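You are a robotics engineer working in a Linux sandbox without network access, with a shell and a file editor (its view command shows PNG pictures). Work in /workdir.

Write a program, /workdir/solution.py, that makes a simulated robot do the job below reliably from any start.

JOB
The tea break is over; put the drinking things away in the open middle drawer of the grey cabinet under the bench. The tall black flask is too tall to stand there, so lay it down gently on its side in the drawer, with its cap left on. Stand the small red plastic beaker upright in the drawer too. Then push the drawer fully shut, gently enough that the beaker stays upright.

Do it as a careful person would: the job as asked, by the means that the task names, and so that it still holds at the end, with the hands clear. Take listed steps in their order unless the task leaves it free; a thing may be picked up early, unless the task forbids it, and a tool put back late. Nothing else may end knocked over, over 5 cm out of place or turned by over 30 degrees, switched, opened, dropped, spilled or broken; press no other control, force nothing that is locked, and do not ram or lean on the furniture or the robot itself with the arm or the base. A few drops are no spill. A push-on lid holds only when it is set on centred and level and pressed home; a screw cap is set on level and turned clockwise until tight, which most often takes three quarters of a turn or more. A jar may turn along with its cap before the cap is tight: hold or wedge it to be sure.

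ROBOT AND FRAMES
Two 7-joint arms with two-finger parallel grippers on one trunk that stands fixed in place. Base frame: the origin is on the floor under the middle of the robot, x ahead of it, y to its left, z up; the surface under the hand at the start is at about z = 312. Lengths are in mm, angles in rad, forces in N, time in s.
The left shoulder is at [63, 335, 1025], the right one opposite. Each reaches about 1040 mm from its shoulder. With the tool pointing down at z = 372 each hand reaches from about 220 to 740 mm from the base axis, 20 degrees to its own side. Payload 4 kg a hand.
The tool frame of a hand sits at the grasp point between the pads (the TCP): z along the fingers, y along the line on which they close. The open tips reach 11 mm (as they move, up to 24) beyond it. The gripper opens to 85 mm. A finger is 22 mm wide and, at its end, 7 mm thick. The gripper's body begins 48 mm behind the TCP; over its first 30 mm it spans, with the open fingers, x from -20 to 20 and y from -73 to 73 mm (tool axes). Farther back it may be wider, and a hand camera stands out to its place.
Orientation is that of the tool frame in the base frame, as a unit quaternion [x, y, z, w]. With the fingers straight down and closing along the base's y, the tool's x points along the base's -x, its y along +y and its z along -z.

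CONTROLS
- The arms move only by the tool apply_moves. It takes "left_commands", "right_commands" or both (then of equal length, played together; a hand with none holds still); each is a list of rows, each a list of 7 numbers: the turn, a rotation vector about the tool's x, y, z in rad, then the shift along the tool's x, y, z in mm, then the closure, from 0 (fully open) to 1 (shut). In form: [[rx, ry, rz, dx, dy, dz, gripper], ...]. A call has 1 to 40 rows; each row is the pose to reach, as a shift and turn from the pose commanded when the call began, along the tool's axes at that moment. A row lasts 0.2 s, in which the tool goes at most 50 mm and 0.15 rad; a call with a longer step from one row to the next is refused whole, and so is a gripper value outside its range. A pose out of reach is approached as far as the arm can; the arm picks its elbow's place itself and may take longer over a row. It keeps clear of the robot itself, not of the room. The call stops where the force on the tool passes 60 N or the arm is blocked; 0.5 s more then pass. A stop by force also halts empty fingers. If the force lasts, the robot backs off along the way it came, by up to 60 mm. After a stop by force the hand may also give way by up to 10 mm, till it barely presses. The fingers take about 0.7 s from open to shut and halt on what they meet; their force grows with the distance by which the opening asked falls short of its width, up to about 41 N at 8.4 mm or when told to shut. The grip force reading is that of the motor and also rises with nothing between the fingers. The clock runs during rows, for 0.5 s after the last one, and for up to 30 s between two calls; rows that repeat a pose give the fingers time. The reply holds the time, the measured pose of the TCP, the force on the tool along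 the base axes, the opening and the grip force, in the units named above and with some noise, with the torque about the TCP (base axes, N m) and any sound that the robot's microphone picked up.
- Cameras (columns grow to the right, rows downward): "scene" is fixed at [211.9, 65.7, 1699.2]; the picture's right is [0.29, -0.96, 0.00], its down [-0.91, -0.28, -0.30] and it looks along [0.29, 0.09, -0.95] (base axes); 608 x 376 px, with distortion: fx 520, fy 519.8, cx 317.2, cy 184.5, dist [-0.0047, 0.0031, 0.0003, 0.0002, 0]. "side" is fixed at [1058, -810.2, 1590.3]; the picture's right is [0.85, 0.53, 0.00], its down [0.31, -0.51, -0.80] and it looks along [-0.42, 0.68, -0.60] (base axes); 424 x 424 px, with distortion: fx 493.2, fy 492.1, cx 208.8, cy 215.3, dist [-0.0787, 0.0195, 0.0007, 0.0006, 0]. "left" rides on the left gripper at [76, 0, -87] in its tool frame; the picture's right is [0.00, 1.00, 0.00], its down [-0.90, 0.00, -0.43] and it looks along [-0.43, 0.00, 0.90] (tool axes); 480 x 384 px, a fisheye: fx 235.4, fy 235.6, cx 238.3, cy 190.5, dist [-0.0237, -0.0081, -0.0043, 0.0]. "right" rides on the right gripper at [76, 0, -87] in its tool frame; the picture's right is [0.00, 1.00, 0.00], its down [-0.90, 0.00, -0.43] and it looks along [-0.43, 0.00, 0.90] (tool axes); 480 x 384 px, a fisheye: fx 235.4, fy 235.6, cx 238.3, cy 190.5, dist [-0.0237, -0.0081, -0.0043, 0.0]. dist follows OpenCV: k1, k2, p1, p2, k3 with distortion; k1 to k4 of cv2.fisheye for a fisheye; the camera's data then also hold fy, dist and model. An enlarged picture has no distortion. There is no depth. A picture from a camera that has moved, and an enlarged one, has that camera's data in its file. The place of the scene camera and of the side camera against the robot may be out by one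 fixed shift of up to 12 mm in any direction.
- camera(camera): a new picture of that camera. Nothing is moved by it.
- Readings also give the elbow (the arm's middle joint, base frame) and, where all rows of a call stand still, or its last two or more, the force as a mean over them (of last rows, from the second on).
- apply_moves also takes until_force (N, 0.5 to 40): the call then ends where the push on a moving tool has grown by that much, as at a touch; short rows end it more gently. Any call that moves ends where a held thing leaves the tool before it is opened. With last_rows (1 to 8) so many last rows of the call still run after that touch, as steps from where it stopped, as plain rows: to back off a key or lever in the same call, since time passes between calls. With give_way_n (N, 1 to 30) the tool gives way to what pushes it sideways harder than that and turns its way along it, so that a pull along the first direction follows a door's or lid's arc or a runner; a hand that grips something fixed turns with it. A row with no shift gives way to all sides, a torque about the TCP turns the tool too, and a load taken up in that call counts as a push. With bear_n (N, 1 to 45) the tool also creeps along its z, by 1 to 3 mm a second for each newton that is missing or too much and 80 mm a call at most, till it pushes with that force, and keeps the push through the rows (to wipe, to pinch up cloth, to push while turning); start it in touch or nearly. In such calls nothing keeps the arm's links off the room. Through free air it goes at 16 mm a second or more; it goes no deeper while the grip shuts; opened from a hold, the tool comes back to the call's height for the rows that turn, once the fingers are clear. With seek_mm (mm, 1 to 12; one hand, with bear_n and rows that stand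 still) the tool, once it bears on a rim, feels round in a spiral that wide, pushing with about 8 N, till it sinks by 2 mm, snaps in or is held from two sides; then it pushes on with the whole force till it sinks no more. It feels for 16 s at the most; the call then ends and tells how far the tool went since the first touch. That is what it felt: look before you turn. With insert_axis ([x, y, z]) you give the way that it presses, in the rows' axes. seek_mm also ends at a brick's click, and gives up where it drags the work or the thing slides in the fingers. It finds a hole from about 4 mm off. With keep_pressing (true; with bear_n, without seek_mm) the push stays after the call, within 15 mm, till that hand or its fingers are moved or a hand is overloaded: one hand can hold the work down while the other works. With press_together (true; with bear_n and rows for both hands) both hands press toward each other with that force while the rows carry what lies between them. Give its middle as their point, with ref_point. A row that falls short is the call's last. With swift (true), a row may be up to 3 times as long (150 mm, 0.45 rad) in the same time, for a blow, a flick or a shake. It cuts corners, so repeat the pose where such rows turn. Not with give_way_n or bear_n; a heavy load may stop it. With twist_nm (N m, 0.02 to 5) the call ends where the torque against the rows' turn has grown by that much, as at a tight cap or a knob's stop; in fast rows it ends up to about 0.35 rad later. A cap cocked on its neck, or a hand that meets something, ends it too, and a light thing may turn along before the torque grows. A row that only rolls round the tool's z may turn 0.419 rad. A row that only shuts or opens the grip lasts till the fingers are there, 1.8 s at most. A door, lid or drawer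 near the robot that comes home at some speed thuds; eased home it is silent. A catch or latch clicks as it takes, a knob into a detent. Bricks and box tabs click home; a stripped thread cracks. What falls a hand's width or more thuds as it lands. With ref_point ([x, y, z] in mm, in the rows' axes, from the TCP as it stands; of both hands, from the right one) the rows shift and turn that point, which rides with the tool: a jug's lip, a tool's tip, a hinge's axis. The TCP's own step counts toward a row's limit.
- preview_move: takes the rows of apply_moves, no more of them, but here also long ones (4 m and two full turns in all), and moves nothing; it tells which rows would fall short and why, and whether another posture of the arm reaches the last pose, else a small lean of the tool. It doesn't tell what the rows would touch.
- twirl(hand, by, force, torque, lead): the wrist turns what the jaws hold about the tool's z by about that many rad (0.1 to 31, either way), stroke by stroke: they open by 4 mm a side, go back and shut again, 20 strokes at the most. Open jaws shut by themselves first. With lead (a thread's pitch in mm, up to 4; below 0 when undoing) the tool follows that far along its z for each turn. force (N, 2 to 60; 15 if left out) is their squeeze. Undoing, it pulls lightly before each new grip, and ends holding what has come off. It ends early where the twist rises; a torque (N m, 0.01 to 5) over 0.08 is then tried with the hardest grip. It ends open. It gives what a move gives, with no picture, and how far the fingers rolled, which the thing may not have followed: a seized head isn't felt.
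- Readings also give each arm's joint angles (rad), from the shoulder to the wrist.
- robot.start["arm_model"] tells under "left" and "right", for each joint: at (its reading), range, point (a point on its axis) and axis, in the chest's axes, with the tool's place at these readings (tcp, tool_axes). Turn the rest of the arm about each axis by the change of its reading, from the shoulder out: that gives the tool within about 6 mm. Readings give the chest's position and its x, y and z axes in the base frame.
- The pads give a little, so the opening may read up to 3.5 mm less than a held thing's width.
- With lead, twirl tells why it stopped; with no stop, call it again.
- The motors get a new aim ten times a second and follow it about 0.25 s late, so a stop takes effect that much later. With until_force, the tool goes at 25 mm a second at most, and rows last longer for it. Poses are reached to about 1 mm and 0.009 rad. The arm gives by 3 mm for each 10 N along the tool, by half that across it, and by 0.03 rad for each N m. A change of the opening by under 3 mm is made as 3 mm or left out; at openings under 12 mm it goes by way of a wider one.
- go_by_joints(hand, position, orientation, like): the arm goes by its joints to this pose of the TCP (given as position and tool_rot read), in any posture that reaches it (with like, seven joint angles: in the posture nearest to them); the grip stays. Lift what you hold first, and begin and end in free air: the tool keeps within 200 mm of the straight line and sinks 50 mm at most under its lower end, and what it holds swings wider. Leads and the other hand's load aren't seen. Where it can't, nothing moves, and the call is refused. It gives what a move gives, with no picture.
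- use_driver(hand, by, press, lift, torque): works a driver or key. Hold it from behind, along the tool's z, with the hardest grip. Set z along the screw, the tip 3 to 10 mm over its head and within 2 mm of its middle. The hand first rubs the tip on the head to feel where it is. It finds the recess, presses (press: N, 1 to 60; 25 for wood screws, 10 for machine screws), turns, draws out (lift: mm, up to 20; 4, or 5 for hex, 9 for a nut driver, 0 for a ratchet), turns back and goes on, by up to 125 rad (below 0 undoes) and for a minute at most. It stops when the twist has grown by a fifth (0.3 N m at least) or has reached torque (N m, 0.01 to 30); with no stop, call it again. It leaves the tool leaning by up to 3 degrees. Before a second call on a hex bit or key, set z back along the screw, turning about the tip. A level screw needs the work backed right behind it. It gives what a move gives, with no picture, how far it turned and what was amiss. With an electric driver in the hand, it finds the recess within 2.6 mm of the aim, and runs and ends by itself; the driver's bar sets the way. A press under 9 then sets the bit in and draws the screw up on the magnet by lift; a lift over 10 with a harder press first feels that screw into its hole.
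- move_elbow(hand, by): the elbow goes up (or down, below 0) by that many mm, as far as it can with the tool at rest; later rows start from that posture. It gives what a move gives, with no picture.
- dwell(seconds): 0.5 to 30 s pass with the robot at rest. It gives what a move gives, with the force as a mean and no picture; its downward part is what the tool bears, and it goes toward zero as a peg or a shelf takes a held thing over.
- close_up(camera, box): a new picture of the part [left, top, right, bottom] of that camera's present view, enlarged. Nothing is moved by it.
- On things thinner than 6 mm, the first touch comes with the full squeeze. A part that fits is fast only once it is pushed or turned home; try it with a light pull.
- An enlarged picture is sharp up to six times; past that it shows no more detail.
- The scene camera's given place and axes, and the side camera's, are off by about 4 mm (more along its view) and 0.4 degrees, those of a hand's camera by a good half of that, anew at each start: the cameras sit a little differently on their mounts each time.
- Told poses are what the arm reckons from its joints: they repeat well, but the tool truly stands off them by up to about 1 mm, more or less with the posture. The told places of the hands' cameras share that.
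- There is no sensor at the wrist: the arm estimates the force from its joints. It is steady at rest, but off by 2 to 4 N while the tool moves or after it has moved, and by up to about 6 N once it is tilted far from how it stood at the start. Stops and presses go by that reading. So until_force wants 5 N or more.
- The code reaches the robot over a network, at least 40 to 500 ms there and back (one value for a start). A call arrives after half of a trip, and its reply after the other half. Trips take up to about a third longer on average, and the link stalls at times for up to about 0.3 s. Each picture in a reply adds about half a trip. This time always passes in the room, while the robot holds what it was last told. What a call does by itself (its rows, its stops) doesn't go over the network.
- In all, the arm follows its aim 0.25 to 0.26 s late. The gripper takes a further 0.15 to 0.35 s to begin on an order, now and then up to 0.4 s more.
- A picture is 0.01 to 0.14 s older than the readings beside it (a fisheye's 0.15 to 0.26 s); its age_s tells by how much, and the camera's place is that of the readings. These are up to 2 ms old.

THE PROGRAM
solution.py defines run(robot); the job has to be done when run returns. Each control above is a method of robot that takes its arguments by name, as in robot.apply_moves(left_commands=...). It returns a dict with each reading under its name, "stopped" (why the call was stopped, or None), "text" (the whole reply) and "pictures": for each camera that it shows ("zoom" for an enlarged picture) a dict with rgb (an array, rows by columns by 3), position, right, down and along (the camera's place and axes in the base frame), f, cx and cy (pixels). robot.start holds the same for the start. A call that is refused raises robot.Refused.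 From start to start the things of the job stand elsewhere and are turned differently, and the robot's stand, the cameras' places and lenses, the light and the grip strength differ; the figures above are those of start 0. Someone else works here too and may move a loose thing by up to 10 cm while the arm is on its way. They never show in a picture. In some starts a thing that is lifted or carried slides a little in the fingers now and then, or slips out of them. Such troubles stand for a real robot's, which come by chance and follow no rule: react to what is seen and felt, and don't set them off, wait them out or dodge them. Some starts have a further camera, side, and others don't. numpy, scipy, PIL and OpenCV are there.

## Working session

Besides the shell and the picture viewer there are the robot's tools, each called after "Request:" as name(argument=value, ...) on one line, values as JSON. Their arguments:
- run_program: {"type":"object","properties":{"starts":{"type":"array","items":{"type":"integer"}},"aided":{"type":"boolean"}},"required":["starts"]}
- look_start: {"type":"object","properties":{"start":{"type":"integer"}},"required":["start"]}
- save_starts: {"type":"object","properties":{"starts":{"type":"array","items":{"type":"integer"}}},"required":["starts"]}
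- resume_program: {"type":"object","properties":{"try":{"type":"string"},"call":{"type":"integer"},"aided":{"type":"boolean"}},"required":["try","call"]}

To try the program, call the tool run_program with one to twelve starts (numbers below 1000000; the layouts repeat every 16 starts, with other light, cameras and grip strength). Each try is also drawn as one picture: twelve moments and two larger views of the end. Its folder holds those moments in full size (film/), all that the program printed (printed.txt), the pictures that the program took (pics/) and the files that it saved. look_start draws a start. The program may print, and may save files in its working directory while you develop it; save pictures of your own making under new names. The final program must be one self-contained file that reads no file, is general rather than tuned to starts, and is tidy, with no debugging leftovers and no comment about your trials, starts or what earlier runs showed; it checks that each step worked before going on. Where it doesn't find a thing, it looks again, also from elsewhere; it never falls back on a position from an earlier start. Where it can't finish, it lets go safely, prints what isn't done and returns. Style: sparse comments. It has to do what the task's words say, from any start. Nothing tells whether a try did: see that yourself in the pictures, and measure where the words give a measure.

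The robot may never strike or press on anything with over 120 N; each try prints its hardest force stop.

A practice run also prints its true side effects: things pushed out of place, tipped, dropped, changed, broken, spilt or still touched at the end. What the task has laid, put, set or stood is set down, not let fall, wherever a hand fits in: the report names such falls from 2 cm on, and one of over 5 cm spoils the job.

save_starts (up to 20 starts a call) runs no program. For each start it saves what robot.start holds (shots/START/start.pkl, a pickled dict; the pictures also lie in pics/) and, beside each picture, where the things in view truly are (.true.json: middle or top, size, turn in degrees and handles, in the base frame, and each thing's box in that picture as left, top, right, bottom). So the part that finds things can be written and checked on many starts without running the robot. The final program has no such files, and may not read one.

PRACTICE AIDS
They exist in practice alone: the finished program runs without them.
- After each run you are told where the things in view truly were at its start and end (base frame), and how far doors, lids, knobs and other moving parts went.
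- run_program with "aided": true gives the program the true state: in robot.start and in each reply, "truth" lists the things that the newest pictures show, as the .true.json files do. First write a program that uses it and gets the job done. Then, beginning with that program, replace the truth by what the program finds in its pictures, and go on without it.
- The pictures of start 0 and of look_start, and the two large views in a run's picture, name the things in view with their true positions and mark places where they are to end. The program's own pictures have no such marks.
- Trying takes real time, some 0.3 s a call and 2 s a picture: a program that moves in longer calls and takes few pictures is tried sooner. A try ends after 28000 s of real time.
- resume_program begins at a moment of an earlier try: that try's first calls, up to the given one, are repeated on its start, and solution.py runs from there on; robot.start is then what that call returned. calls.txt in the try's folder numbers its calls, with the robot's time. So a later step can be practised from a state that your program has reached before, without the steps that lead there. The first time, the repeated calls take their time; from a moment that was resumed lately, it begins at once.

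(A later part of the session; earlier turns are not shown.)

```bash
cd /workdir; cat src/a_head.py src/b_arm.py
```

```text
"""Lay the flask and stand the beaker in the open drawer, then push the drawer shut.

Lengths are in mm. The room frame has its origin on the floor under the middle of the
cabinet's face, x into the cabinet, y to the left and z up. Its place is found in pictures.
"""
from collections import namedtuple
from itertools import product

import cv2
import numpy as np
from scipy.ndimage import maximum_filter1d
from scipy.spatial.transform import Rotation

UP = np.array([0.0, 0.0, 1.0])
HANDS = ("left", "right")

BENCH_Z, BENCH_EDGE = 780.0, -30.0
DRAWER_Z, WALL_TOP, PANEL_TOP = 312.0, 423.0, 458.0
INNER_HALF, WALL, PANEL, PANEL_HALF = 165.5, 12.0, 18.0, 207.0
INNER_FRONT = 31.0
WORK_AREA = (BENCH_EDGE, 380, -80, 720)  # the bench's free part

# Boxes are x0, x1, y0, y1, z0, z1: the furniture in the room frame, the trunk in the base frame.
FURNITURE = [
    (BENCH_EDGE - 12, 1000, -700, 2500, 690, BENCH_Z),
    (-30, 1000, 230, 2500, 0, 700),
    (-30, 1000, -700, -230, 0, 700),
    (0, 600, -230, 230, 0, 700),
    (-44, 0, -85, 85, 512, 526),  # top drawer's handle
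    (-22, 284, -513, -107, BENCH_Z, 952),  # crate
    (285, 1000, -700, 350, BENCH_Z, 835),  # cases
    (265, 1000, 350, 2500, BENCH_Z, 885),
    (400, 1000, -700, 2500, BENCH_Z, 1020),
    (250, 1000, 950, 2500, BENCH_Z, 1400),
]
TRUNK = [
    (-95, 175, -465, 465, 685, 742),
    (-85, 85, -85, 85, 0, 700),
    (-230, 230, -230, 230, 0, 160),
    (-95, -15, -40, 40, 740, 1600),
    (-130, 70, -130, 130, 1440, 1700),
]

# Both things are round. Outline and rings are (height, radius) from the foot up; a ring also
# tells how much redder and how much brighter it looks inside than outside.
Thing = namedtuple("Thing", "name outline rings radius height least_fit")
FLASK = Thing("flask", [(0, 34), (207, 34), (237, 23.2), (266, 23.7)], [], 34.5, 266.0, 0.45)
BEAKER = Thing("beaker", [(0, 38.5), (64, 41)], [(68.5, 40.3, 0.6, -0.4), (68.5, 45.5, 0, 0.5), (4, 38, 0.7, 0)],
               45.5, 68.0, 0.34)
THINGS = (FLASK, BEAKER)
Place = namedtuple("Place", "foot axis")
State = namedtuple("State", "in_drawer stance")
UPRIGHT, LYING, UPENDED = 1, 0, -1
FLASK_GRIP = 132.0  # height of the grip above the flask's foot
OPEN = 85.0
SHUT_TIP = 24.0  # how far the shut fingers reach beyond the TCP
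PUSH_Z = 425.0
MOUNT = np.array([76.0, 0.0, -87.0])  # a hand camera's nominal place in the tool frame


class Setback(Exception):
    """A step did not work as planned."""


def unit(v):
    v = np.asarray(v, float)
    return v / (np.linalg.norm(v, axis=-1, keepdims=True) + 1e-12)


def heading(angle, dip=0.0):
    """Unit vector at this angle round z, dipping below the horizontal."""
    angle, dip = np.broadcast_arrays(angle, dip)
    return np.stack([np.cos(angle) * np.cos(dip), np.sin(angle) * np.cos(dip), -np.sin(dip)], -1)


def frame(z, x_hint):
    z = unit(z)
    y = unit(np.cross(z, x_hint))
    return np.stack([np.cross(y, z), y, z], -1)


def turn(rotvec):
    return Rotation.from_rotvec(rotvec).as_matrix()


def rotvec(matrix):
    return Rotation.from_matrix(matrix).as_rotvec()


def middle(thing, place):
    return place.foot + place.axis * thing.height / 2


def state_of(place):
    return State(place.foot[2] < WALL_TOP, round(place.axis[2] / 1.4))


def grid(*ranges):
    return np.stack(np.meshgrid(*ranges, indexing="ij"), -1).reshape(-1, len(ranges)).astype(float)


def lay_out(thing, room, state, spots, angles):
    """Places of the thing at rest, its middle over these spots (room x, y); lying, it points at the angles (room)."""
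    rise = thing.height / 2 if state.stance else (thing.radius + thing.outline[0][1]) / 2
    level = np.full(len(spots), rise + (DRAWER_Z if state.in_drawer else BENCH_Z))
    axes = heading(angles + room.yaw, -state.stance * np.pi / 2)
    return Place(room.to_base(np.column_stack([spots, level])) - axes * thing.height / 2, axes)


class Room:
    """Where the cabinet stands, and how far its drawer is out."""

    def __init__(self, x, y, yaw, gap):
        self.origin = np.array([x, y, 0.0])
        self.yaw, self.gap = yaw, gap
        self.axes = turn(UP * yaw)

    def to_base(self, p):
        return np.asarray(p, float) @ self.axes.T + self.origin

    def to_room(self, p):
        return (np.asarray(p, float) - self.origin) @ self.axes

    @staticmethod
    def drawer_boxes(gap):
        outer = INNER_HALF + WALL
        return [
            (-gap, PANEL - gap, -PANEL_HALF, PANEL_HALF, 280, PANEL_TOP),
            (-44 - gap, -gap, -85, 85, 361, 375),
            (-gap, INNER_FRONT - gap, -outer, outer, 280, WALL_TOP),
            (-gap, 50, INNER_HALF, outer, 280, WALL_TOP),
            (-gap, 50, -outer, -INNER_HALF, 280, WALL_TOP),
            (-gap, 50, -outer, outer, 280, DRAWER_Z),
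        ]


# ---------------------------------------------------------------- arms

def hand_balls(width):
    """Balls (x, y, z, radius) that cover the wrist, its cameras and the gripper, in the tool frame."""
    half = width / 2
    tip = SHUT_TIP - 13 * (width / OPEN) ** 2
    balls = [(0, 0, -250, 56), (0, 0, -200, 48), (0, 0, -155, 48), (0, 0, -112, 46), (0, 0, -72, 27),
             (58, 27, -168, 36), (58, -27, -168, 36), (82, 0, -97, 27), (55, 0, -120, 24)]
    for s in (-1, 1):
        balls += [(0, s * (half + 4), tip - 11, 13), (0, s * (half + 7), tip - 29, 15),
                  (0, s * (0.75 * half + 20), tip - 52, 23), (0, s * (0.4 * half + 32), -76, 27)]
    return np.array(balls, float)


class Arm:
    """Kinematics of one arm, for many postures at once."""

    def __init__(self, start, hand):
        model = start["arm_model"][hand]
        axes, chest = np.array(start["chest axes"]).T, np.array(start["chest position"])
        self.hand = hand
        self.side = 1 if hand == "left" else -1
        self.zero = np.array(model["at"])
        self.low, self.high = np.array(model["range"]).T
        self.points = np.array(model["point"]) @ axes.T + chest
        self.axes = unit(np.array(model["axis"]) @ axes.T)
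        self.skew = np.cross(np.eye(3), self.axes[:, None])
        self.tcp = axes @ model["tcp"] + chest
        self.tool = axes @ np.array(model["tool_axes"]).T

    def forward(self, q):
        """TCP, tool axes, joint points and joint axes for postures q (n by 7)."""
        rot, shift = np.tile(np.eye(3), (len(q), 1, 1)), np.zeros((len(q), 3))
        points, axes = [], []
        for point, axis, k, angle in zip(self.points, self.axes, self.skew, (q - self.zero).T):
            points.append(rot @ point + shift)
            axes.append(rot @ axis)
            angle = angle[:, None, None]
            rot = rot @ (np.eye(3) + np.sin(angle) * k + (1 - np.cos(angle)) * (k @ k))
            shift = points[-1] - rot @ point
        return rot @ self.tcp + shift, rot @ self.tool, np.stack(points, 1), np.stack(axes, 1)

    def solve(self, q, p, rot, rounds, damping=1e-4):
        """Least joint motion toward tool poses; also tells which of them were reached."""
        for k in range(rounds + 1):
            tcp, tool, points, axes = self.forward(q)
            error = np.hstack([(p - tcp) / 500, rotvec(rot @ tool.transpose(0, 2, 1))])
            if k == rounds:
                return q, np.abs(error).max(1) < 0.004
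            jac = np.concatenate([np.cross(axes, tcp[:, None] - points) / 500, axes], 2)
            square = jac.transpose(0, 2, 1) @ jac + damping * np.eye(6)
            step = (jac @ np.linalg.solve(square, error[..., None]))[..., 0]
            step /= np.maximum(1, np.abs(step).max(1, keepdims=True) / 0.5)
            q = np.clip(q + step, self.low + 0.1, self.high - 0.1)

    def slack(self, q):
        """Angle left to the nearest joint limit."""
        return np.minimum(q - self.low, self.high - q).min(-1)

    def balls(self, q, tool_balls):
        """Centres and radii of balls over the upper arm (5), the forearm (5) and the hand."""
        tcp, tool, points, _ = self.forward(q)
        shoulder, elbow, wrist = points[:, 1, None], points[:, 3, None], points[:, 5, None]
        share = np.linspace(0.2, 1, 5)[:, None]
        centres = np.concatenate([shoulder + share * (elbow - shoulder), elbow + share * (wrist - elbow),
                                  tcp[:, None] + tool_balls[:, :3] @ tool.transpose(0, 2, 1)], 1)
        radii = np.r_[68, 60, 62, 70, 78, 68, 54, 50, 60, 68, tool_balls[:, 3]]
        return centres, radii, tool

    def post(self):
        """Balls over the arm's foot and shoulder."""
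        shoulder = self.points[1]
        return np.array([[*self.points[0, :2], shoulder[2] - drop, radius]
                         for drop, radius in ((0, 78), (70, 66), (140, 56), (210, 58))])
```

```bash
cd /workdir; cat src/c_plan.py
```

```text
# ---------------------------------------------------------------- planning

def box_distance(points, boxes):
    x, y, z = np.moveaxis(points.astype(np.float32), -1, 0).copy()
    nearest = np.full(x.shape, 1e4, np.float32)
    for x0, x1, y0, y1, z0, z1 in np.array(boxes, np.float32):
        a, b, c = np.maximum(x0 - x, x - x1), np.maximum(y0 - y, y - y1), np.maximum(z0 - z, z - z1)
        inside = np.minimum(np.maximum(np.maximum(a, b), c), 0)
        outside = np.sqrt(np.maximum(a, 0) ** 2 + np.maximum(b, 0) ** 2 + np.maximum(c, 0) ** 2)
        nearest = np.minimum(nearest, inside + outside)
    return nearest


def ball_distance(points, balls):
    square = (points ** 2).sum(-1)[..., None] - 2 * points @ balls[:, :3].T + (balls[:, :3] ** 2).sum(1)
    return (np.sqrt(np.maximum(square, 0).astype(np.float32)) - balls[:, 3].astype(np.float32)).min(-1)


def thing_balls(thing, place, grow=0.0):
    if thing is FLASK:
        spots = [place.foot + h * place.axis for h in np.linspace(20, 243, 8)]
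        return np.array([[*spot, 39 + grow] for spot in spots])
    across = frame(place.axis, (0.6, 0.48, 0.64))
    return np.array([[*(place.foot + across @ (*heading(a)[:2] * 23, h)), 26 + grow]
                     for a in np.arange(6) * np.pi / 3 for h in (18, 50)])


class Space:
    """What one arm has to keep clear of."""

    def __init__(self, arm, room, balls, boxes):
        self.arm, self.room, self.balls, self.boxes = arm, room, balls, boxes

    def clearance(self, q, tool_balls, gap=None, gripper_weight=1.0):
        centres, radii, _ = self.arm.balls(q, tool_balls)
        if self.room is None:
            free = centres[..., 2] - (BENCH_Z + FLASK.height)
            free[:, :5] += 200
        else:
            drawer = self.room.drawer_boxes(self.room.gap if gap is None else gap)
            free = box_distance(self.room.to_room(centres), FURNITURE + drawer + self.boxes)
        free = np.minimum(free, box_distance(centres, TRUNK) - 15)
        free = np.minimum(free, ball_distance(centres, self.balls))
        free[:, 5:] = np.minimum(free[:, 5:], ball_distance(centres[:, 5:], self.arm.post()) - 10)
        own = np.linalg.norm(centres[:, 11:, None] - centres[:, None, :5:2], axis=-1) - radii[:5:2]
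        free[:, 11:] = np.minimum(free[:, 11:], own.min(-1))
        free = free - radii
        free[:, :11] -= 10  # the arm's links are placed less surely than the hand
        free[:, 10:] *= np.where(tool_balls[:, 2] > -120, gripper_weight, 1)
        return free.min(1)


Stroke = namedtuple("Stroke", "cost hand option pose entry")


def plan_strokes(space, near, path, tool_balls, rng, extra=0.0, gaps=None, tries=2400):
    """Postures from which the tool can follow straight moves, the best first.

    path is a list of (positions, rotations), one row for each option; it runs
    backward, so the posture found for its last pose is where the moves begin.
    """
    arm = space.arm
    count = len(path[0][0])
    if not count:
        return []
    option = rng.permutation(np.arange(max(tries, count)) % count)
    q = (0.2, 1.0, 0, 1.4, 0, 0.5, 0) + rng.normal(size=(len(option), 7)) * (0.8, 0.4, 0.7, 0.4, 1.3, 1.0, 1.8)
    q = np.clip(q, arm.low + 0.2, arm.high - 0.2)
    cost = (np.zeros(count) + extra)[option]
    for k, (p, rot) in enumerate(path):
        last = q
        q, ok = arm.solve(q, p[option], rot[option], 4 if k else 22, 1e-4 if k else 2e-3)
        ok &= (arm.slack(q) > 0.13) & (q[:, 3] > 0.3)
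        if k:
            ok &= np.abs(q - last).max(1) < 0.6
        q, option, cost = q[ok], option[ok], cost[ok]
        if not len(q):
            return []
        free = space.clearance(q, tool_balls, gaps[k] if gaps is not None else None, 2.0)
        strain = (np.maximum(0, 1 - free / 50) ** 2 * 8 + np.maximum(0, 1 - arm.slack(q) / 0.5) ** 2 * 10
                  + np.maximum(0, 1 - q[:, 3] / 0.9) ** 2 * 10)
        ok = free > 8
        q, option, cost = q[ok], option[ok], (cost + strain / len(path))[ok]
        if not len(q):
            return []
    cost = cost + posture_cost(arm, q) + (0 if near is None else 0.3 * travel_cost(q, near))
    p, rot = path[0]
    return [Stroke(cost[i], arm.hand, option[i], (p[option[i]], rot[option[i]]), q[i]) for i in np.argsort(cost)[:200]]


def posture_cost(arm, q):
    """Favours an elbow that stands above the line from shoulder to wrist, and an untwisted upper arm."""
    points = arm.forward(q)[2]
    line = unit(points[:, 5] - points[:, 1])
    out = points[:, 3] - points[:, 1]
    out = unit(out - line * (out * line).sum(1, keepdims=True))
    return 1 - out[:, 2] + 0.1 * q[:, 2] ** 2


def travel_cost(a, b):
    return np.linalg.norm((a - b) * (1.2, 1.2, 0.9, 0.9, 0.7, 0.7, 0.45), axis=-1)


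def plan_route(space, start, goal, tool_balls, rng, carried=None):
    """Corners of a clear path in joint space, or None. carried is a thing and its place in the tool frame."""
    arm = space.arm

    def sample(corners, count):
        share = np.linspace(0, 1, count + 1)[1:, None]
        return (corners[..., :-1, None, :] + share * np.diff(corners, axis=-2)[..., None, :]).reshape(-1, 7)

    def cost(corners):
        q = sample(corners, 8)
        free = space.clearance(q, tool_balls)
        p, rot = arm.forward(q)[:2]
        strain = np.maximum(0, 1 - free / 80) ** 2 * 3 + np.maximum(0, 10 - free) * 0.5
        strain += 8 * np.maximum(0, rot[:, 2, 2])  # joint moves are refused where the wrist hangs below the fingers
        if carried:
            strain += carry_cost(space.room, *carried, p, rot)
        length = travel_cost(corners[:, 1:], corners[:, :-1])
        return (length + (length + 0.2) * strain.reshape(len(corners), -1, 8).mean(2)).sum(1)

    def clear(corners):
        ends = space.clearance(corners[[0, -1]], tool_balls)
        return space.clearance(sample(corners, 60), tool_balls).min() > min(15, ends.min() - 2)

    straight = np.linspace(start, goal, 5)
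    if cost(straight[None])[0] < 1.05 * travel_cost(start, goal) + 0.05 and clear(straight):
        return straight[[0, -1]]
    bends = np.array([(0.7, 1, 0.7), (0.7, 0, -0.7), (0.4, -0.4, 0.4)])
    for spread in (0.25, 0.5, 0.9):
        best = straight[None]
        for sigma in np.geomspace(spread, 0.03, 24 if carried else 10):
            paths = best[rng.integers(len(best), size=70)]
            noise = bends.T @ rng.normal(size=(70, 3, 7)) * sigma
            paths[:, 1:-1] = np.clip(paths[:, 1:-1] + noise, arm.low + 0.15, arm.high - 0.15)
            paths = np.concatenate([best, paths])
            best = paths[np.argsort(cost(paths))[:5]]
        if clear(best[0]):
            return best[0]
    return None


def carry_cost(room, thing, held, p, rot):
    """Favours carrying a thing top up, low, and over the bench or the drawer rather than over the floor."""
    spots = room.to_room(p + rot @ middle(thing, held))
    safe = [(BENCH_EDGE + 50, *WORK_AREA[1:], 0, 2000), (110 - room.gap, 50, -90, 90, 0, 2000)]
    return (15 * np.maximum(0, (-0.2 if thing is FLASK else 0.9) - rot[:, 2] @ held.axis)
            + np.maximum(0, box_distance(spots, safe)) / 15 + np.maximum(0, spots[:, 2] - BENCH_Z - thing.height) / 100)


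# held is the thing's place in the tool frame; the fingers should come to rest between the widths.
Grasp = namedtuple("Grasp", "cost held opening widths for_drawer")


def grasps(thing, stance):
    """Ways to hold the thing, the cheapest first."""
    if thing is FLASK:
        axes = [(0.0, heading(0.0)), (2.5, heading(0.0, 0.2)) if stance else (0.5, heading(np.pi))]
        return [Grasp(cost, Place(-FLASK_GRIP * axis, axis), OPEN, (35, 76), True) for cost, axis in axes]
    ways = []
    # The beaker is pinched by its wall, at some depth under the rim and 14 mm from the fingertips.
    for (lean, depth), way, side in product(((0, 14), (15, 14), (30, 14), (45, 9)), (1, -1), (1, -1)):
        if stance != UPENDED and (lean or way > 0):
            axis = turn((0, way * np.radians(lean), 0)) @ -UP
            foot = (0, side * 40, SHUT_TIP - 14) - (BEAKER.height - depth) * axis
            ways.append(Grasp(lean / 12, Place(foot, axis), 34.0, (0.8, 16), True))
    # One that has fallen over can also be taken across its narrow end, to be turned on the bench.
    if stance != UPRIGHT:
        lean, height = (90, 24) if stance == LYING else (135, 17)
        for way in (1, -1):
            axis = turn((0, way * np.radians(lean), 0)) @ -UP
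            ways.append(Grasp(4.0, Place(-height * axis, axis), OPEN, (66, 83), False))
    return ways


def holding(held, feet, axes, hints):
    """Tool poses that bring a held thing to these places; the fingers point toward the hints as far as they can."""
    own = frame(held.axis, UP if abs(held.axis[2]) < 0.8 else (0, 1, 0))
    rots = frame(axes, hints) @ own.T
    return feet - rots @ held.foot, rots


def pick_options(held, place):
    across = frame(place.axis, UP if abs(place.axis[2]) < 0.7 else (1, 0, 0))
    hints = heading(np.radians(np.arange(0, 360, 10))) @ across.T
    return holding(held, place.foot, np.tile(place.axis, (len(hints), 1)), hints)


def rest_options(thing, held, room, state, taken):
    """Tool poses that bring the held thing to rest in this state, clear of the balls taken, and their costs."""
    front = INNER_FRONT - room.gap
    if not state.in_drawer:
        xs, ys = (70, 120, 170) if state.stance else [120], np.arange(20, 341, 64)
    elif state.stance:
        xs, ys = np.linspace(front + 75, -120, 4), (-98, -80, -40, 0, 40, 80, 98)
    else:
        xs, ys = [(front - 44) / 2], (-65, -45, 45, 65)
    if state.stance:
        angles, rolls = [0], np.radians(np.arange(0, 360, 20))
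    elif thing is FLASK:
        angles, rolls = (0, np.pi), (0, -0.2, 0.2)  # along the runners, so that it does not roll when the drawer moves
    else:
        angles, rolls = np.pi - room.yaw + np.array([-0.5, 0, 0.5]), [0]  # its mouth toward the robot
    options = grid(xs, ys, angles, rolls)
    feet, axes = lay_out(thing, room, state, options[:, :2], options[:, 2])
    hints = turn(axes * options[:, 3:]) @ (room.axes[:, 0] if state.stance else -UP)
    balls = [thing_balls(thing, Place(*place)) for place in zip(feet, axes)]
    apart = np.array([(ball_distance(own[:, :3], taken) - own[:, 3]).min() for own in balls])
    costs = np.maximum(0, 50 - apart) / 10
    if state.in_drawer:
        side = np.abs(options[:, 1])
        costs += np.abs(side - 80) / 80 if state.stance else (65 - side) / 20 + 6 * np.abs(options[:, 3])
    ok = apart > 8
    return (*holding(held, feet[ok], axes[ok], hints[ok]), costs[ok]) if ok.any() else ([], [], [])


def push_options(room, rng, count=5000):
    """Spots (y, z) on the drawer's front, the tool's axes at the push's start and end, and costs."""
    y = rng.uniform(-140, 140, count)
    swing = rng.uniform(-0.7, 0.7, count)
    first_swing = swing + rng.uniform(-0.5, 0.5, count)
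    dip = rng.uniform(0.4, 1.0, count)
    first_dip = rng.uniform(dip, 1.52)
    spin = turn(UP * rng.integers(8, size=(count, 1)) * np.pi / 4)
    firsts = frame(heading(room.yaw + first_swing, first_dip), UP) @ spin
    lasts = frame(heading(room.yaw + swing, dip), UP) @ spin
    costs = np.abs(y) / 200 + np.abs(swing) + np.abs(swing - first_swing) + 0.5 * (first_dip - dip)
    return np.column_stack([y, np.full(count, PUSH_Z)]), firsts, lasts, costs + 0.5 * np.abs(spin[:, 0, 1])


def push_pose(room, spot, first, last, gap):
    """Tool poses with the shut fingertips at the front of a drawer that is out by gap."""
    share = np.clip(1 - gap / room.gap, 0, 1)
    rot = first @ turn(share * rotvec(first.transpose(0, 2, 1) @ last))
    tips = room.to_base(np.column_stack([np.full(len(spot), -gap), spot]))
    corners = np.array(list(product((-11, 11), (-7, 7), (0,)))) @ rot.transpose(0, 2, 1)
    ahead = (corners @ room.axes[:, 0]).max(1)
    return tips - ahead[:, None] * room.axes[:, 0] - SHUT_TIP * rot[..., 2], rot
```

```bash
cd /workdir; cat src/d_see.py
```

```text
# ---------------------------------------------------------------- seeing

class View:
    """One picture with its camera. Its layers are brightness, redness and the distance to the robot."""

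    def __init__(self, picture, robot_balls, hand_eye=None):
        self.picture, self.on_hand = picture, hand_eye is not None
        self.eye = hand_eye if self.on_hand else np.array(picture["position"], float)
        self.axes = np.array([picture["right"], picture["down"], picture["along"]], float).T
        self.fisheye = picture.get("model") == "fisheye"
        rgb = cv2.GaussianBlur(np.asarray(picture["rgb"], np.float32), (0, 0), 0.7)
        cover = np.full(rgb.shape[:2], 1e5, np.float32)
        if self.fisheye:
            rows, columns = np.indices(cover.shape)
            cover[np.hypot(columns - picture["cx"], rows - picture["cy"]) > picture["f"]] = 0
        rgb /= rgb[cover > 0].mean() + 10
        rays = robot_balls[:, :3] - self.eye
        distances = np.linalg.norm(rays, axis=1)
        for k in np.argsort(-distances):
            radius = robot_balls[k, 3] + 0.01 * distances[k]
            if distances[k] > 1.1 * radius and rays[k] @ self.axes[:, 2] > 0.3 * radius:
                half = np.arcsin(radius / distances[k])
                cone = heading(np.linspace(0, 2 * np.pi, 24), half - np.pi / 2) @ frame(rays[k], (0.6, 0.48, 0.64)).T
                outline = np.clip(np.column_stack(self.project(self.eye + 100 * cone)[:2]), -9000, 9000)
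                mask = cv2.fillPoly(np.zeros(cover.shape, np.uint8), [outline.round().astype(np.int32)], 1)
                cover[(mask > 0) & (cover > 0)] = distances[k]
        self.layers = np.dstack([rgb.mean(2), rgb[..., 0] - rgb[..., 1:].max(2), 1 / (cover + 1)])

    def error(self, point):
        """How far the camera's data may misplace a point."""
        distance = np.linalg.norm(point - self.eye)
        return 1.5 + 0.005 * distance if self.on_hand else 10 + 0.007 * distance

    def project(self, points):
        """Columns, rows and distances."""
        picture = self.picture
        x, y, z = np.moveaxis(((points - self.eye) @ self.axes).astype(np.float32), -1, 0)
        off = np.hypot(x, y) + 1e-6
        k1, k2, k3, _, k5 = map(float, [*picture.get("dist", ()), 0, 0, 0, 0, 0][:5])
        r = np.arctan2(off, z) if self.fisheye else off / np.maximum(z, 1)
        square = np.minimum(r * r, 1.5)
        scale = r / off * (1 + square * (k1 + square * (k2 + square * (k3 if self.fisheye else k5))))
        return (float(picture["cx"]) + float(picture["f"]) * scale * x,
                float(picture["cy"]) + float(picture.get("fy", picture["f"])) * scale * y, np.hypot(off, z))

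    def read(self, columns, rows, distances):
        """Brightness, redness, and whether the robot leaves these spots in sight."""
        maps = (np.float32(part).reshape(len(part), -1) for part in (columns, rows))
        values = cv2.remap(self.layers, *maps, cv2.INTER_LINEAR, borderValue=(0, 0, 1)).reshape(*columns.shape, 3)
        return values[..., 0], values[..., 1], values[..., 2] * distances < 1

    def beside(self, curves, reach):
        """What shows left and right of each piece of the curves, and the pieces' lengths in the picture."""
        u, v, distances = self.project(curves)
        du, dv, distances = np.diff(u), np.diff(v), distances[..., 1:]
        u, v, length = u[..., 1:] - du / 2, v[..., 1:] - dv / 2, np.hypot(du, dv) + 1e-3
        step = np.maximum(reach * float(self.picture["f"]) / distances, 1.2) / length
        return (self.read(u + dv * step, v - du * step, distances),
                self.read(u - dv * step, v + du * step, distances), length)


def soft(contrast, scale):
    return contrast / (np.abs(contrast) + scale)


def climb(score, guess, spread, reaches, rng, count=120):
    """Random search round a guess; reach tells the score how far off an edge may still lie."""
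    guess, spread = np.array(guess, float), np.array(spread, float)
    for reach in np.geomspace(*reaches, 10):
        trials = guess + spread * rng.normal(size=(count, len(guess)))
        best = trials[np.argsort(-score(trials, float(reach)))[:count // 10]]
        guess, spread = best.mean(0), 0.4 * spread + 0.6 * best.std(0)
    return guess


def peaks(spots, values, apart, count):
    """Indices of the best values whose spots lie apart."""
    found, values = [], values.copy()
    while len(found) < count and values.max() > -1e9:
        found.append(values.argmax())
        values[np.linalg.norm(spots - spots[found[-1]], axis=1) < apart] = -np.inf
    return found


# Straight pieces of one half of the open gripper's outline as its camera sees it, in the tool frame.
GRIPPER = np.array([
    [(11, -48.4, 8.3), (11, -43.2, 9.1)], [(11, -43.2, 9.1), (-11, -43.2, 14.1)],
    [(-11, -43.2, 14.1), (-11, -43.2, -24.6)], [(19.4, -31.2, -47.1), (19.4, -20.3, -60.2)],
    [(3.3, -17.1, -44.4), (3.6, -9.6, -44.4)], [(3.6, -9.6, -44.4), (-0.6, 0, -44.4)],
])


def fit_mount(shots, rng):
    """Where a hand's camera sits in the tool frame, from (picture, tool axes) with the fingers open."""
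    lines = np.linspace(*np.vstack([GRIPPER, GRIPPER * (1, -1, 1)]).transpose(1, 0, 2), 7, axis=1)
    views = [View(picture, np.zeros((0, 4)), rot @ MOUNT) for picture, rot in shots]
    spread = np.array([2.0, 2.0, 3.0])

    def score(trials, reach):
        total = -0.005 * ((trials / spread) ** 2).sum(1)
        for view, (_, rot) in zip(views, shots):
            left, right, _ = view.beside((lines - trials[:, None, None]) @ rot.T, reach)
            total += np.abs(soft(left[0] - right[0], 0.2).mean(2)).mean(1)
        return total

    return MOUNT + climb(score, np.zeros(3), 1.5 * spread, (3.0, 0.5), rng)


def contours(thing, feet, axes, eye):
    """Closed curves with their inside on the left, for many places: the silhouette, then the rings."""
    eye_height = ((eye - feet) * axes).sum(1, keepdims=True)
    toward = eye - feet - eye_height * axes
    eye_radius = np.linalg.norm(toward, axis=1, keepdims=True) + 1e-6
    basis = np.stack([toward / eye_radius, np.cross(axes, toward / eye_radius), axes], 1)

    def curve(height, radius, angle):
        own = np.broadcast_arrays(radius * np.cos(angle), radius * np.sin(angle), height)
        return feet[:, None] + np.stack(own, -1) @ basis

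    h, r = np.array(thing.outline, float).T
    grazing = np.arccos(np.clip((r[:-1] + np.diff(r) / np.diff(h) * (eye_height - h[:-1])) / eye_radius, -1, 1))
    corners = np.hstack([np.pi * (eye_height < h[0]), np.repeat(grazing, 2, 1), np.pi * (eye_height > h[-1])])
    pieces = np.full(2 * len(h) - 1, 1)
    pieces[[0, -1]], pieces[1::2] = 5, np.diff(h) // 14 + 1
    steps = np.interp(np.arange(pieces.sum() + 1), np.r_[0, pieces.cumsum()], np.arange(2 * len(h)))
    blend = np.maximum(0, 1 - np.abs(steps - np.arange(2 * len(h))[:, None]))
    blend = np.hstack([blend, blend[:, -2::-1]])
    sign = np.where(np.arange(blend.shape[1]) < len(steps), 1, -1)
    curves = [curve(np.repeat(h, 2) @ blend, np.repeat(r, 2) @ blend, corners @ blend * sign)]
    circle = np.linspace(0, 2 * np.pi, 25)
    return curves + [curve(height, radius, circle * np.sign(eye_height - height)) for height, radius, _, _ in thing.rings]


def match(thing, view, feet, axes, reach):
    """How well the thing would fit the picture at each place, and which share of it is in sight."""
    fits = []
    cues = [(1, 0)] + [ring[2:] for ring in thing.rings]
    for curve, (redder, brighter) in zip(contours(thing, feet, axes, view.eye), cues):
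        (light, red, inside), (light_out, red_out, outside), length = view.beside(curve, reach)
        if thing is FLASK:
            deeper = view.beside(curve, max(reach, 9.0))[0][0]
            fit = soft(light_out - light, 0.15) * np.clip(1.6 - 2 * deeper, 0, 1)
        else:
            fit = (redder * soft(red - red_out, 0.2) + brighter * min(1, 3 / reach) * soft(light - light_out, 0.3)) * 1.25
        weight = np.sqrt(length)
        shown = weight * (inside & outside)
        fits.append(((fit * shown).sum(1) / (shown + 0.1 * weight).sum(1), shown.sum(1) / weight.sum(1)))
    fit, shown = np.mean(fits, 0)
    if thing is BEAKER:
        _, red, inside = view.read(*view.project(curve - 0.4 * (curve - curve.mean(1, keepdims=True))))
        fit = fit * np.clip(4 * (red * inside).sum(1) / (inside.sum(1) + 0.1), 0, 1)
    return fit, shown


def fit_place(thing, views, place, spread, reach, rng, axes=np.eye(3)):
    """The place near this one that fits the pictures best, and how well.

    spread gives the shifts along and the turns round axes that are tried.
    """
    centre = middle(thing, place)
    shares = np.array([match(thing, view, place.foot[None], place.axis[None], reach)[1][0] for view in views])
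    weights = (shares > 0.2) * shares / np.array([view.error(centre) for view in views]) ** 2
    if not weights.any():
        return place, 0.0
    weights = weights / weights.sum()

    def places(trials):
        ways = turn(trials[:, 3:] @ axes.T) @ place.axis
        return centre + trials[:, :3] @ axes.T - ways * thing.height / 2, ways

    def score(trials, reach):
        feet, ways = places(trials)
        return sum(weight * match(thing, view, feet, ways, max(reach, 0.4 * view.error(centre)))[0]
                   for view, weight in zip(views, weights) if weight > 0.02)

    ends = np.array([climb(score, np.zeros(6), spread, (first, 1.0), rng) for first in (reach, reach / 3)])
    fits = score(ends, 2.0)
    return Place(*(part[fits.argmax()] for part in places(ends))), float(fits.max())


def find_hold(views, p, rot, held, seen, rng):
    """The flask's place in the frame of the tool that holds it."""
    slides, tilts = grid(np.arange(-40, 121, 5), np.radians(np.arange(-42, 43, 3))).T
    axes = turn(np.outer(tilts, (0, 1, 0))) @ held.axis
    feet = -(FLASK_GRIP + slides)[:, None] * axes
    fits = sum(match(FLASK, view, p + feet @ rot.T, axes @ rot.T, 5.0)[0] / view.error(p) for view in views)
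    guesses = [seen, Place(feet[fits.argmax()], axes[fits.argmax()])]
    found = [fit_place(FLASK, views, Place(p + rot @ guess.foot, rot @ guess.axis), (4, 1.5, 4, 0, 0.04, 0.01), 6.0, rng, rot)
             for guess in guesses]
    place, fit = found[found[1][1] > found[0][1] + 0.08]
    return Place((place.foot - p) @ rot, place.axis @ rot) if fit > 0.35 else seen


def search(thing, views, room, state, rng, near=None):
    """The best place for the thing in this state, and how well it fits."""
    x0, x1, y0, y1 = (INNER_FRONT + 30 - room.gap, 0, -135, 140) if state.in_drawer else WORK_AREA
    step, angles = (9, [0]) if state.stance else (13, np.radians(np.arange(0, 360, 12 if thing is FLASK else 24)))
    trials = grid(np.arange(x0, x1, step), np.arange(y0, y1, step), angles)
    if near is not None:
        trials = trials[np.linalg.norm(trials[:, :2] - room.to_room(middle(thing, near))[:2], axis=1) < 170]
    feet, axes = lay_out(thing, room, state, trials[:, :2], trials[:, 2])
    values = np.zeros(len(feet))
    for view, part in product(views, np.array_split(np.arange(len(feet)), len(feet) // 2000 + 1)):
        fit, shown = match(thing, view, feet[part], axes[part], 8.0 if state.stance and view.on_hand else 12.0)
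        values[part] += fit * np.sqrt(shown)
    guesses = [Place(feet[k], axes[k]) for k in peaks(feet, values, 30, 3)] + [near] * (near is not None)
    spread = (7, 7, 0, 0, 0, 0 if state.stance else 0.1)
    return max((fit_place(thing, views, guess, spread, 10.0, rng) for guess in guesses), key=lambda found: found[1])


# Straight edges: their ends in the room frame, how surely their left side is the brighter one when
# seen from their right and from their left, and how far the two shades reach. The first
# RIDING of them move with the drawer, and their x counts from its front.
OUTER_HALF = INNER_HALF + WALL
RIDING = 9
EDGES = [
    ((20, -OUTER_HALF, WALL_TOP), (330, -OUTER_HALF, WALL_TOP), 1, 1, 20),
    ((330, OUTER_HALF, WALL_TOP), (20, OUTER_HALF, WALL_TOP), 1, 1, 20),
    ((330, -INNER_HALF, WALL_TOP), (35, -INNER_HALF, WALL_TOP), 0.8, 0.5, 5),
    ((35, INNER_HALF, WALL_TOP), (330, INNER_HALF, WALL_TOP), 0.8, 0.5, 5),
    ((0, PANEL_HALF, PANEL_TOP), (0, -PANEL_HALF, PANEL_TOP), 1, 0.8, 20),
    ((PANEL, -PANEL_HALF, PANEL_TOP), (PANEL, PANEL_HALF, PANEL_TOP), 1, 0, 8),
    ((INNER_FRONT, -INNER_HALF, WALL_TOP), (INNER_FRONT, INNER_HALF, WALL_TOP), 0.6, 0, 5),
    ((0, -PANEL_HALF, PANEL_TOP), (PANEL, -PANEL_HALF, PANEL_TOP), 0.7, 0.5, 12),
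    ((PANEL, PANEL_HALF, PANEL_TOP), (0, PANEL_HALF, PANEL_TOP), 0.7, 0.5, 12),
    ((0, -160, PANEL_TOP + 3), (0, 160, PANEL_TOP + 3), 0, 0.8, 20),
    ((0, -210, 470), (0, -210, 595), 0.7, 0.7, 20),
    ((0, 210, 595), (0, 210, 470), 0.7, 0.7, 20),
] + [((BENCH_EDGE, y, BENCH_Z), (BENCH_EDGE, y - 300, BENCH_Z), 0.7, -0.5, 12) for y in (200, 500, 800)]
PIVOT = 200.0  # a trial room is x, y, yaw and gap, with x and y taken this far behind the drawer's front


def match_room(view, trials, reach):
    """How well the edges would fit the picture for each trial room, and which share of them is in sight."""
    starts, ends, from_right, from_left, margins = (np.array(column) for column in zip(*EDGES))
    points = np.tile(np.linspace(starts, ends, 11, axis=1) - (PIVOT, 0, 0), (len(trials), 1, 1, 1))
    points[:, RIDING:, :, 0] += trials[:, 3, None, None]
    points = points @ turn(-UP * trials[:, 2:3])[:, None] + (trials[:, :3] * (1, 1, 0))[:, None, None]
    side = np.cross(points[:, :, 1] - points[:, :, 0], view.eye - points[:, :, 0])[..., 2]
    left, right, _ = view.beside(points, np.minimum(reach, margins)[:, None])
    weights = np.where(side > 0, from_left, from_right)[..., None] * (left[2] & right[2])
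    return (soft(left[0] - right[0], 0.2) * weights).mean((1, 2)), np.abs(weights).mean((1, 2))


def trial_room(x, y, yaw, gap):
    return Room(*((x, y) + (gap - PIVOT) * heading(yaw)[:2]), yaw, gap)


def fit_room(views, room, spread, rng):
    """The room near this one that fits the pictures best, and how well."""
    pivot = room.to_base((PIVOT - room.gap, 0, WALL_TOP))
    errors = np.array([view.error(pivot) for view in views])
    weights = errors ** -2 / (errors ** -2).sum()

    def score(trials, reach):
        return sum(weight * match_room(view, trials, max(reach, 0.4 * error))[0]
                   for view, weight, error in zip(views, weights, errors))

    scale = np.array([1, 1, 0.003, 1.5])
    best = climb(score, (*pivot[:2], room.yaw, room.gap), spread * scale, (spread, 3.0), rng)
    # Parallel edges are easily mistaken for each other, so slide the drawer's front, then the cabinet's face.
    for way in ((*heading(best[2])[:2], 0, -1), (0, 0, 0, 1)):
        trials = best + np.outer(np.arange(-3.5 * spread, 3.5 * spread, 2), way)
        votes = sum(maximum_filter1d(match_room(view, trials, 3.0)[0], int(error / 4) * 2 + 1)
                    for view, error in zip(views, errors))
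        best = trials[(votes + score(trials, 3.0)).argmax()]
    best = climb(score, best, 2.5 * scale, (3.0, 2.0), rng)
    shown = weights @ [match_room(view, best[None], 3.0)[1][0] for view in views]
    return trial_room(*best), float(score(best[None], 3.0)[0] / (shown + 0.1))


def search_room(views, rng):
    """Looks for a bright patch of the drawer's size, then for the edges round it."""
    spots = grid(np.arange(0, 1101, 25), np.arange(-1000, 1001, 25), [DRAWER_Z + 40])
    probes = np.vstack([radius * heading(np.arange(12) * np.pi / 6) for radius in (60, 130, 310)])
    values = np.zeros(len(spots))
    for view in views:
        light, _, shown = view.read(*view.project(spots[:, None] + probes))
        light = np.log(light + 0.3) * shown
        inner, outer = (light[:, part].sum(1) / (shown[:, part].sum(1) + 0.01) for part in (slice(24), slice(24, 36)))
        values += (inner - outer) * shown[:, :24].mean(1) * shown[:, 24:].mean(1)
    found = []
    for k in peaks(spots, values, 150, 4):
        trials = grid(np.arange(-75, 76, 25), np.arange(-75, 76, 25), np.arange(72) * np.pi / 36, [390])
        trials[:, :2] += spots[k, :2]
        fits = sum(match_room(view, trials, 16.0)[0] for view in views)
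        for best in trials[peaks(heading(trials[:, 2]), fits, 0.5, 2)]:
            gaps = grid(*best[:3, None], np.arange(300, 461, 8))
            best = gaps[sum(match_room(view, gaps, 12.0)[0] for view in views).argmax()]
            found.append(fit_room(views, trial_room(*best), 12.0, rng))
    return max(found, key=lambda room: room[1])
```

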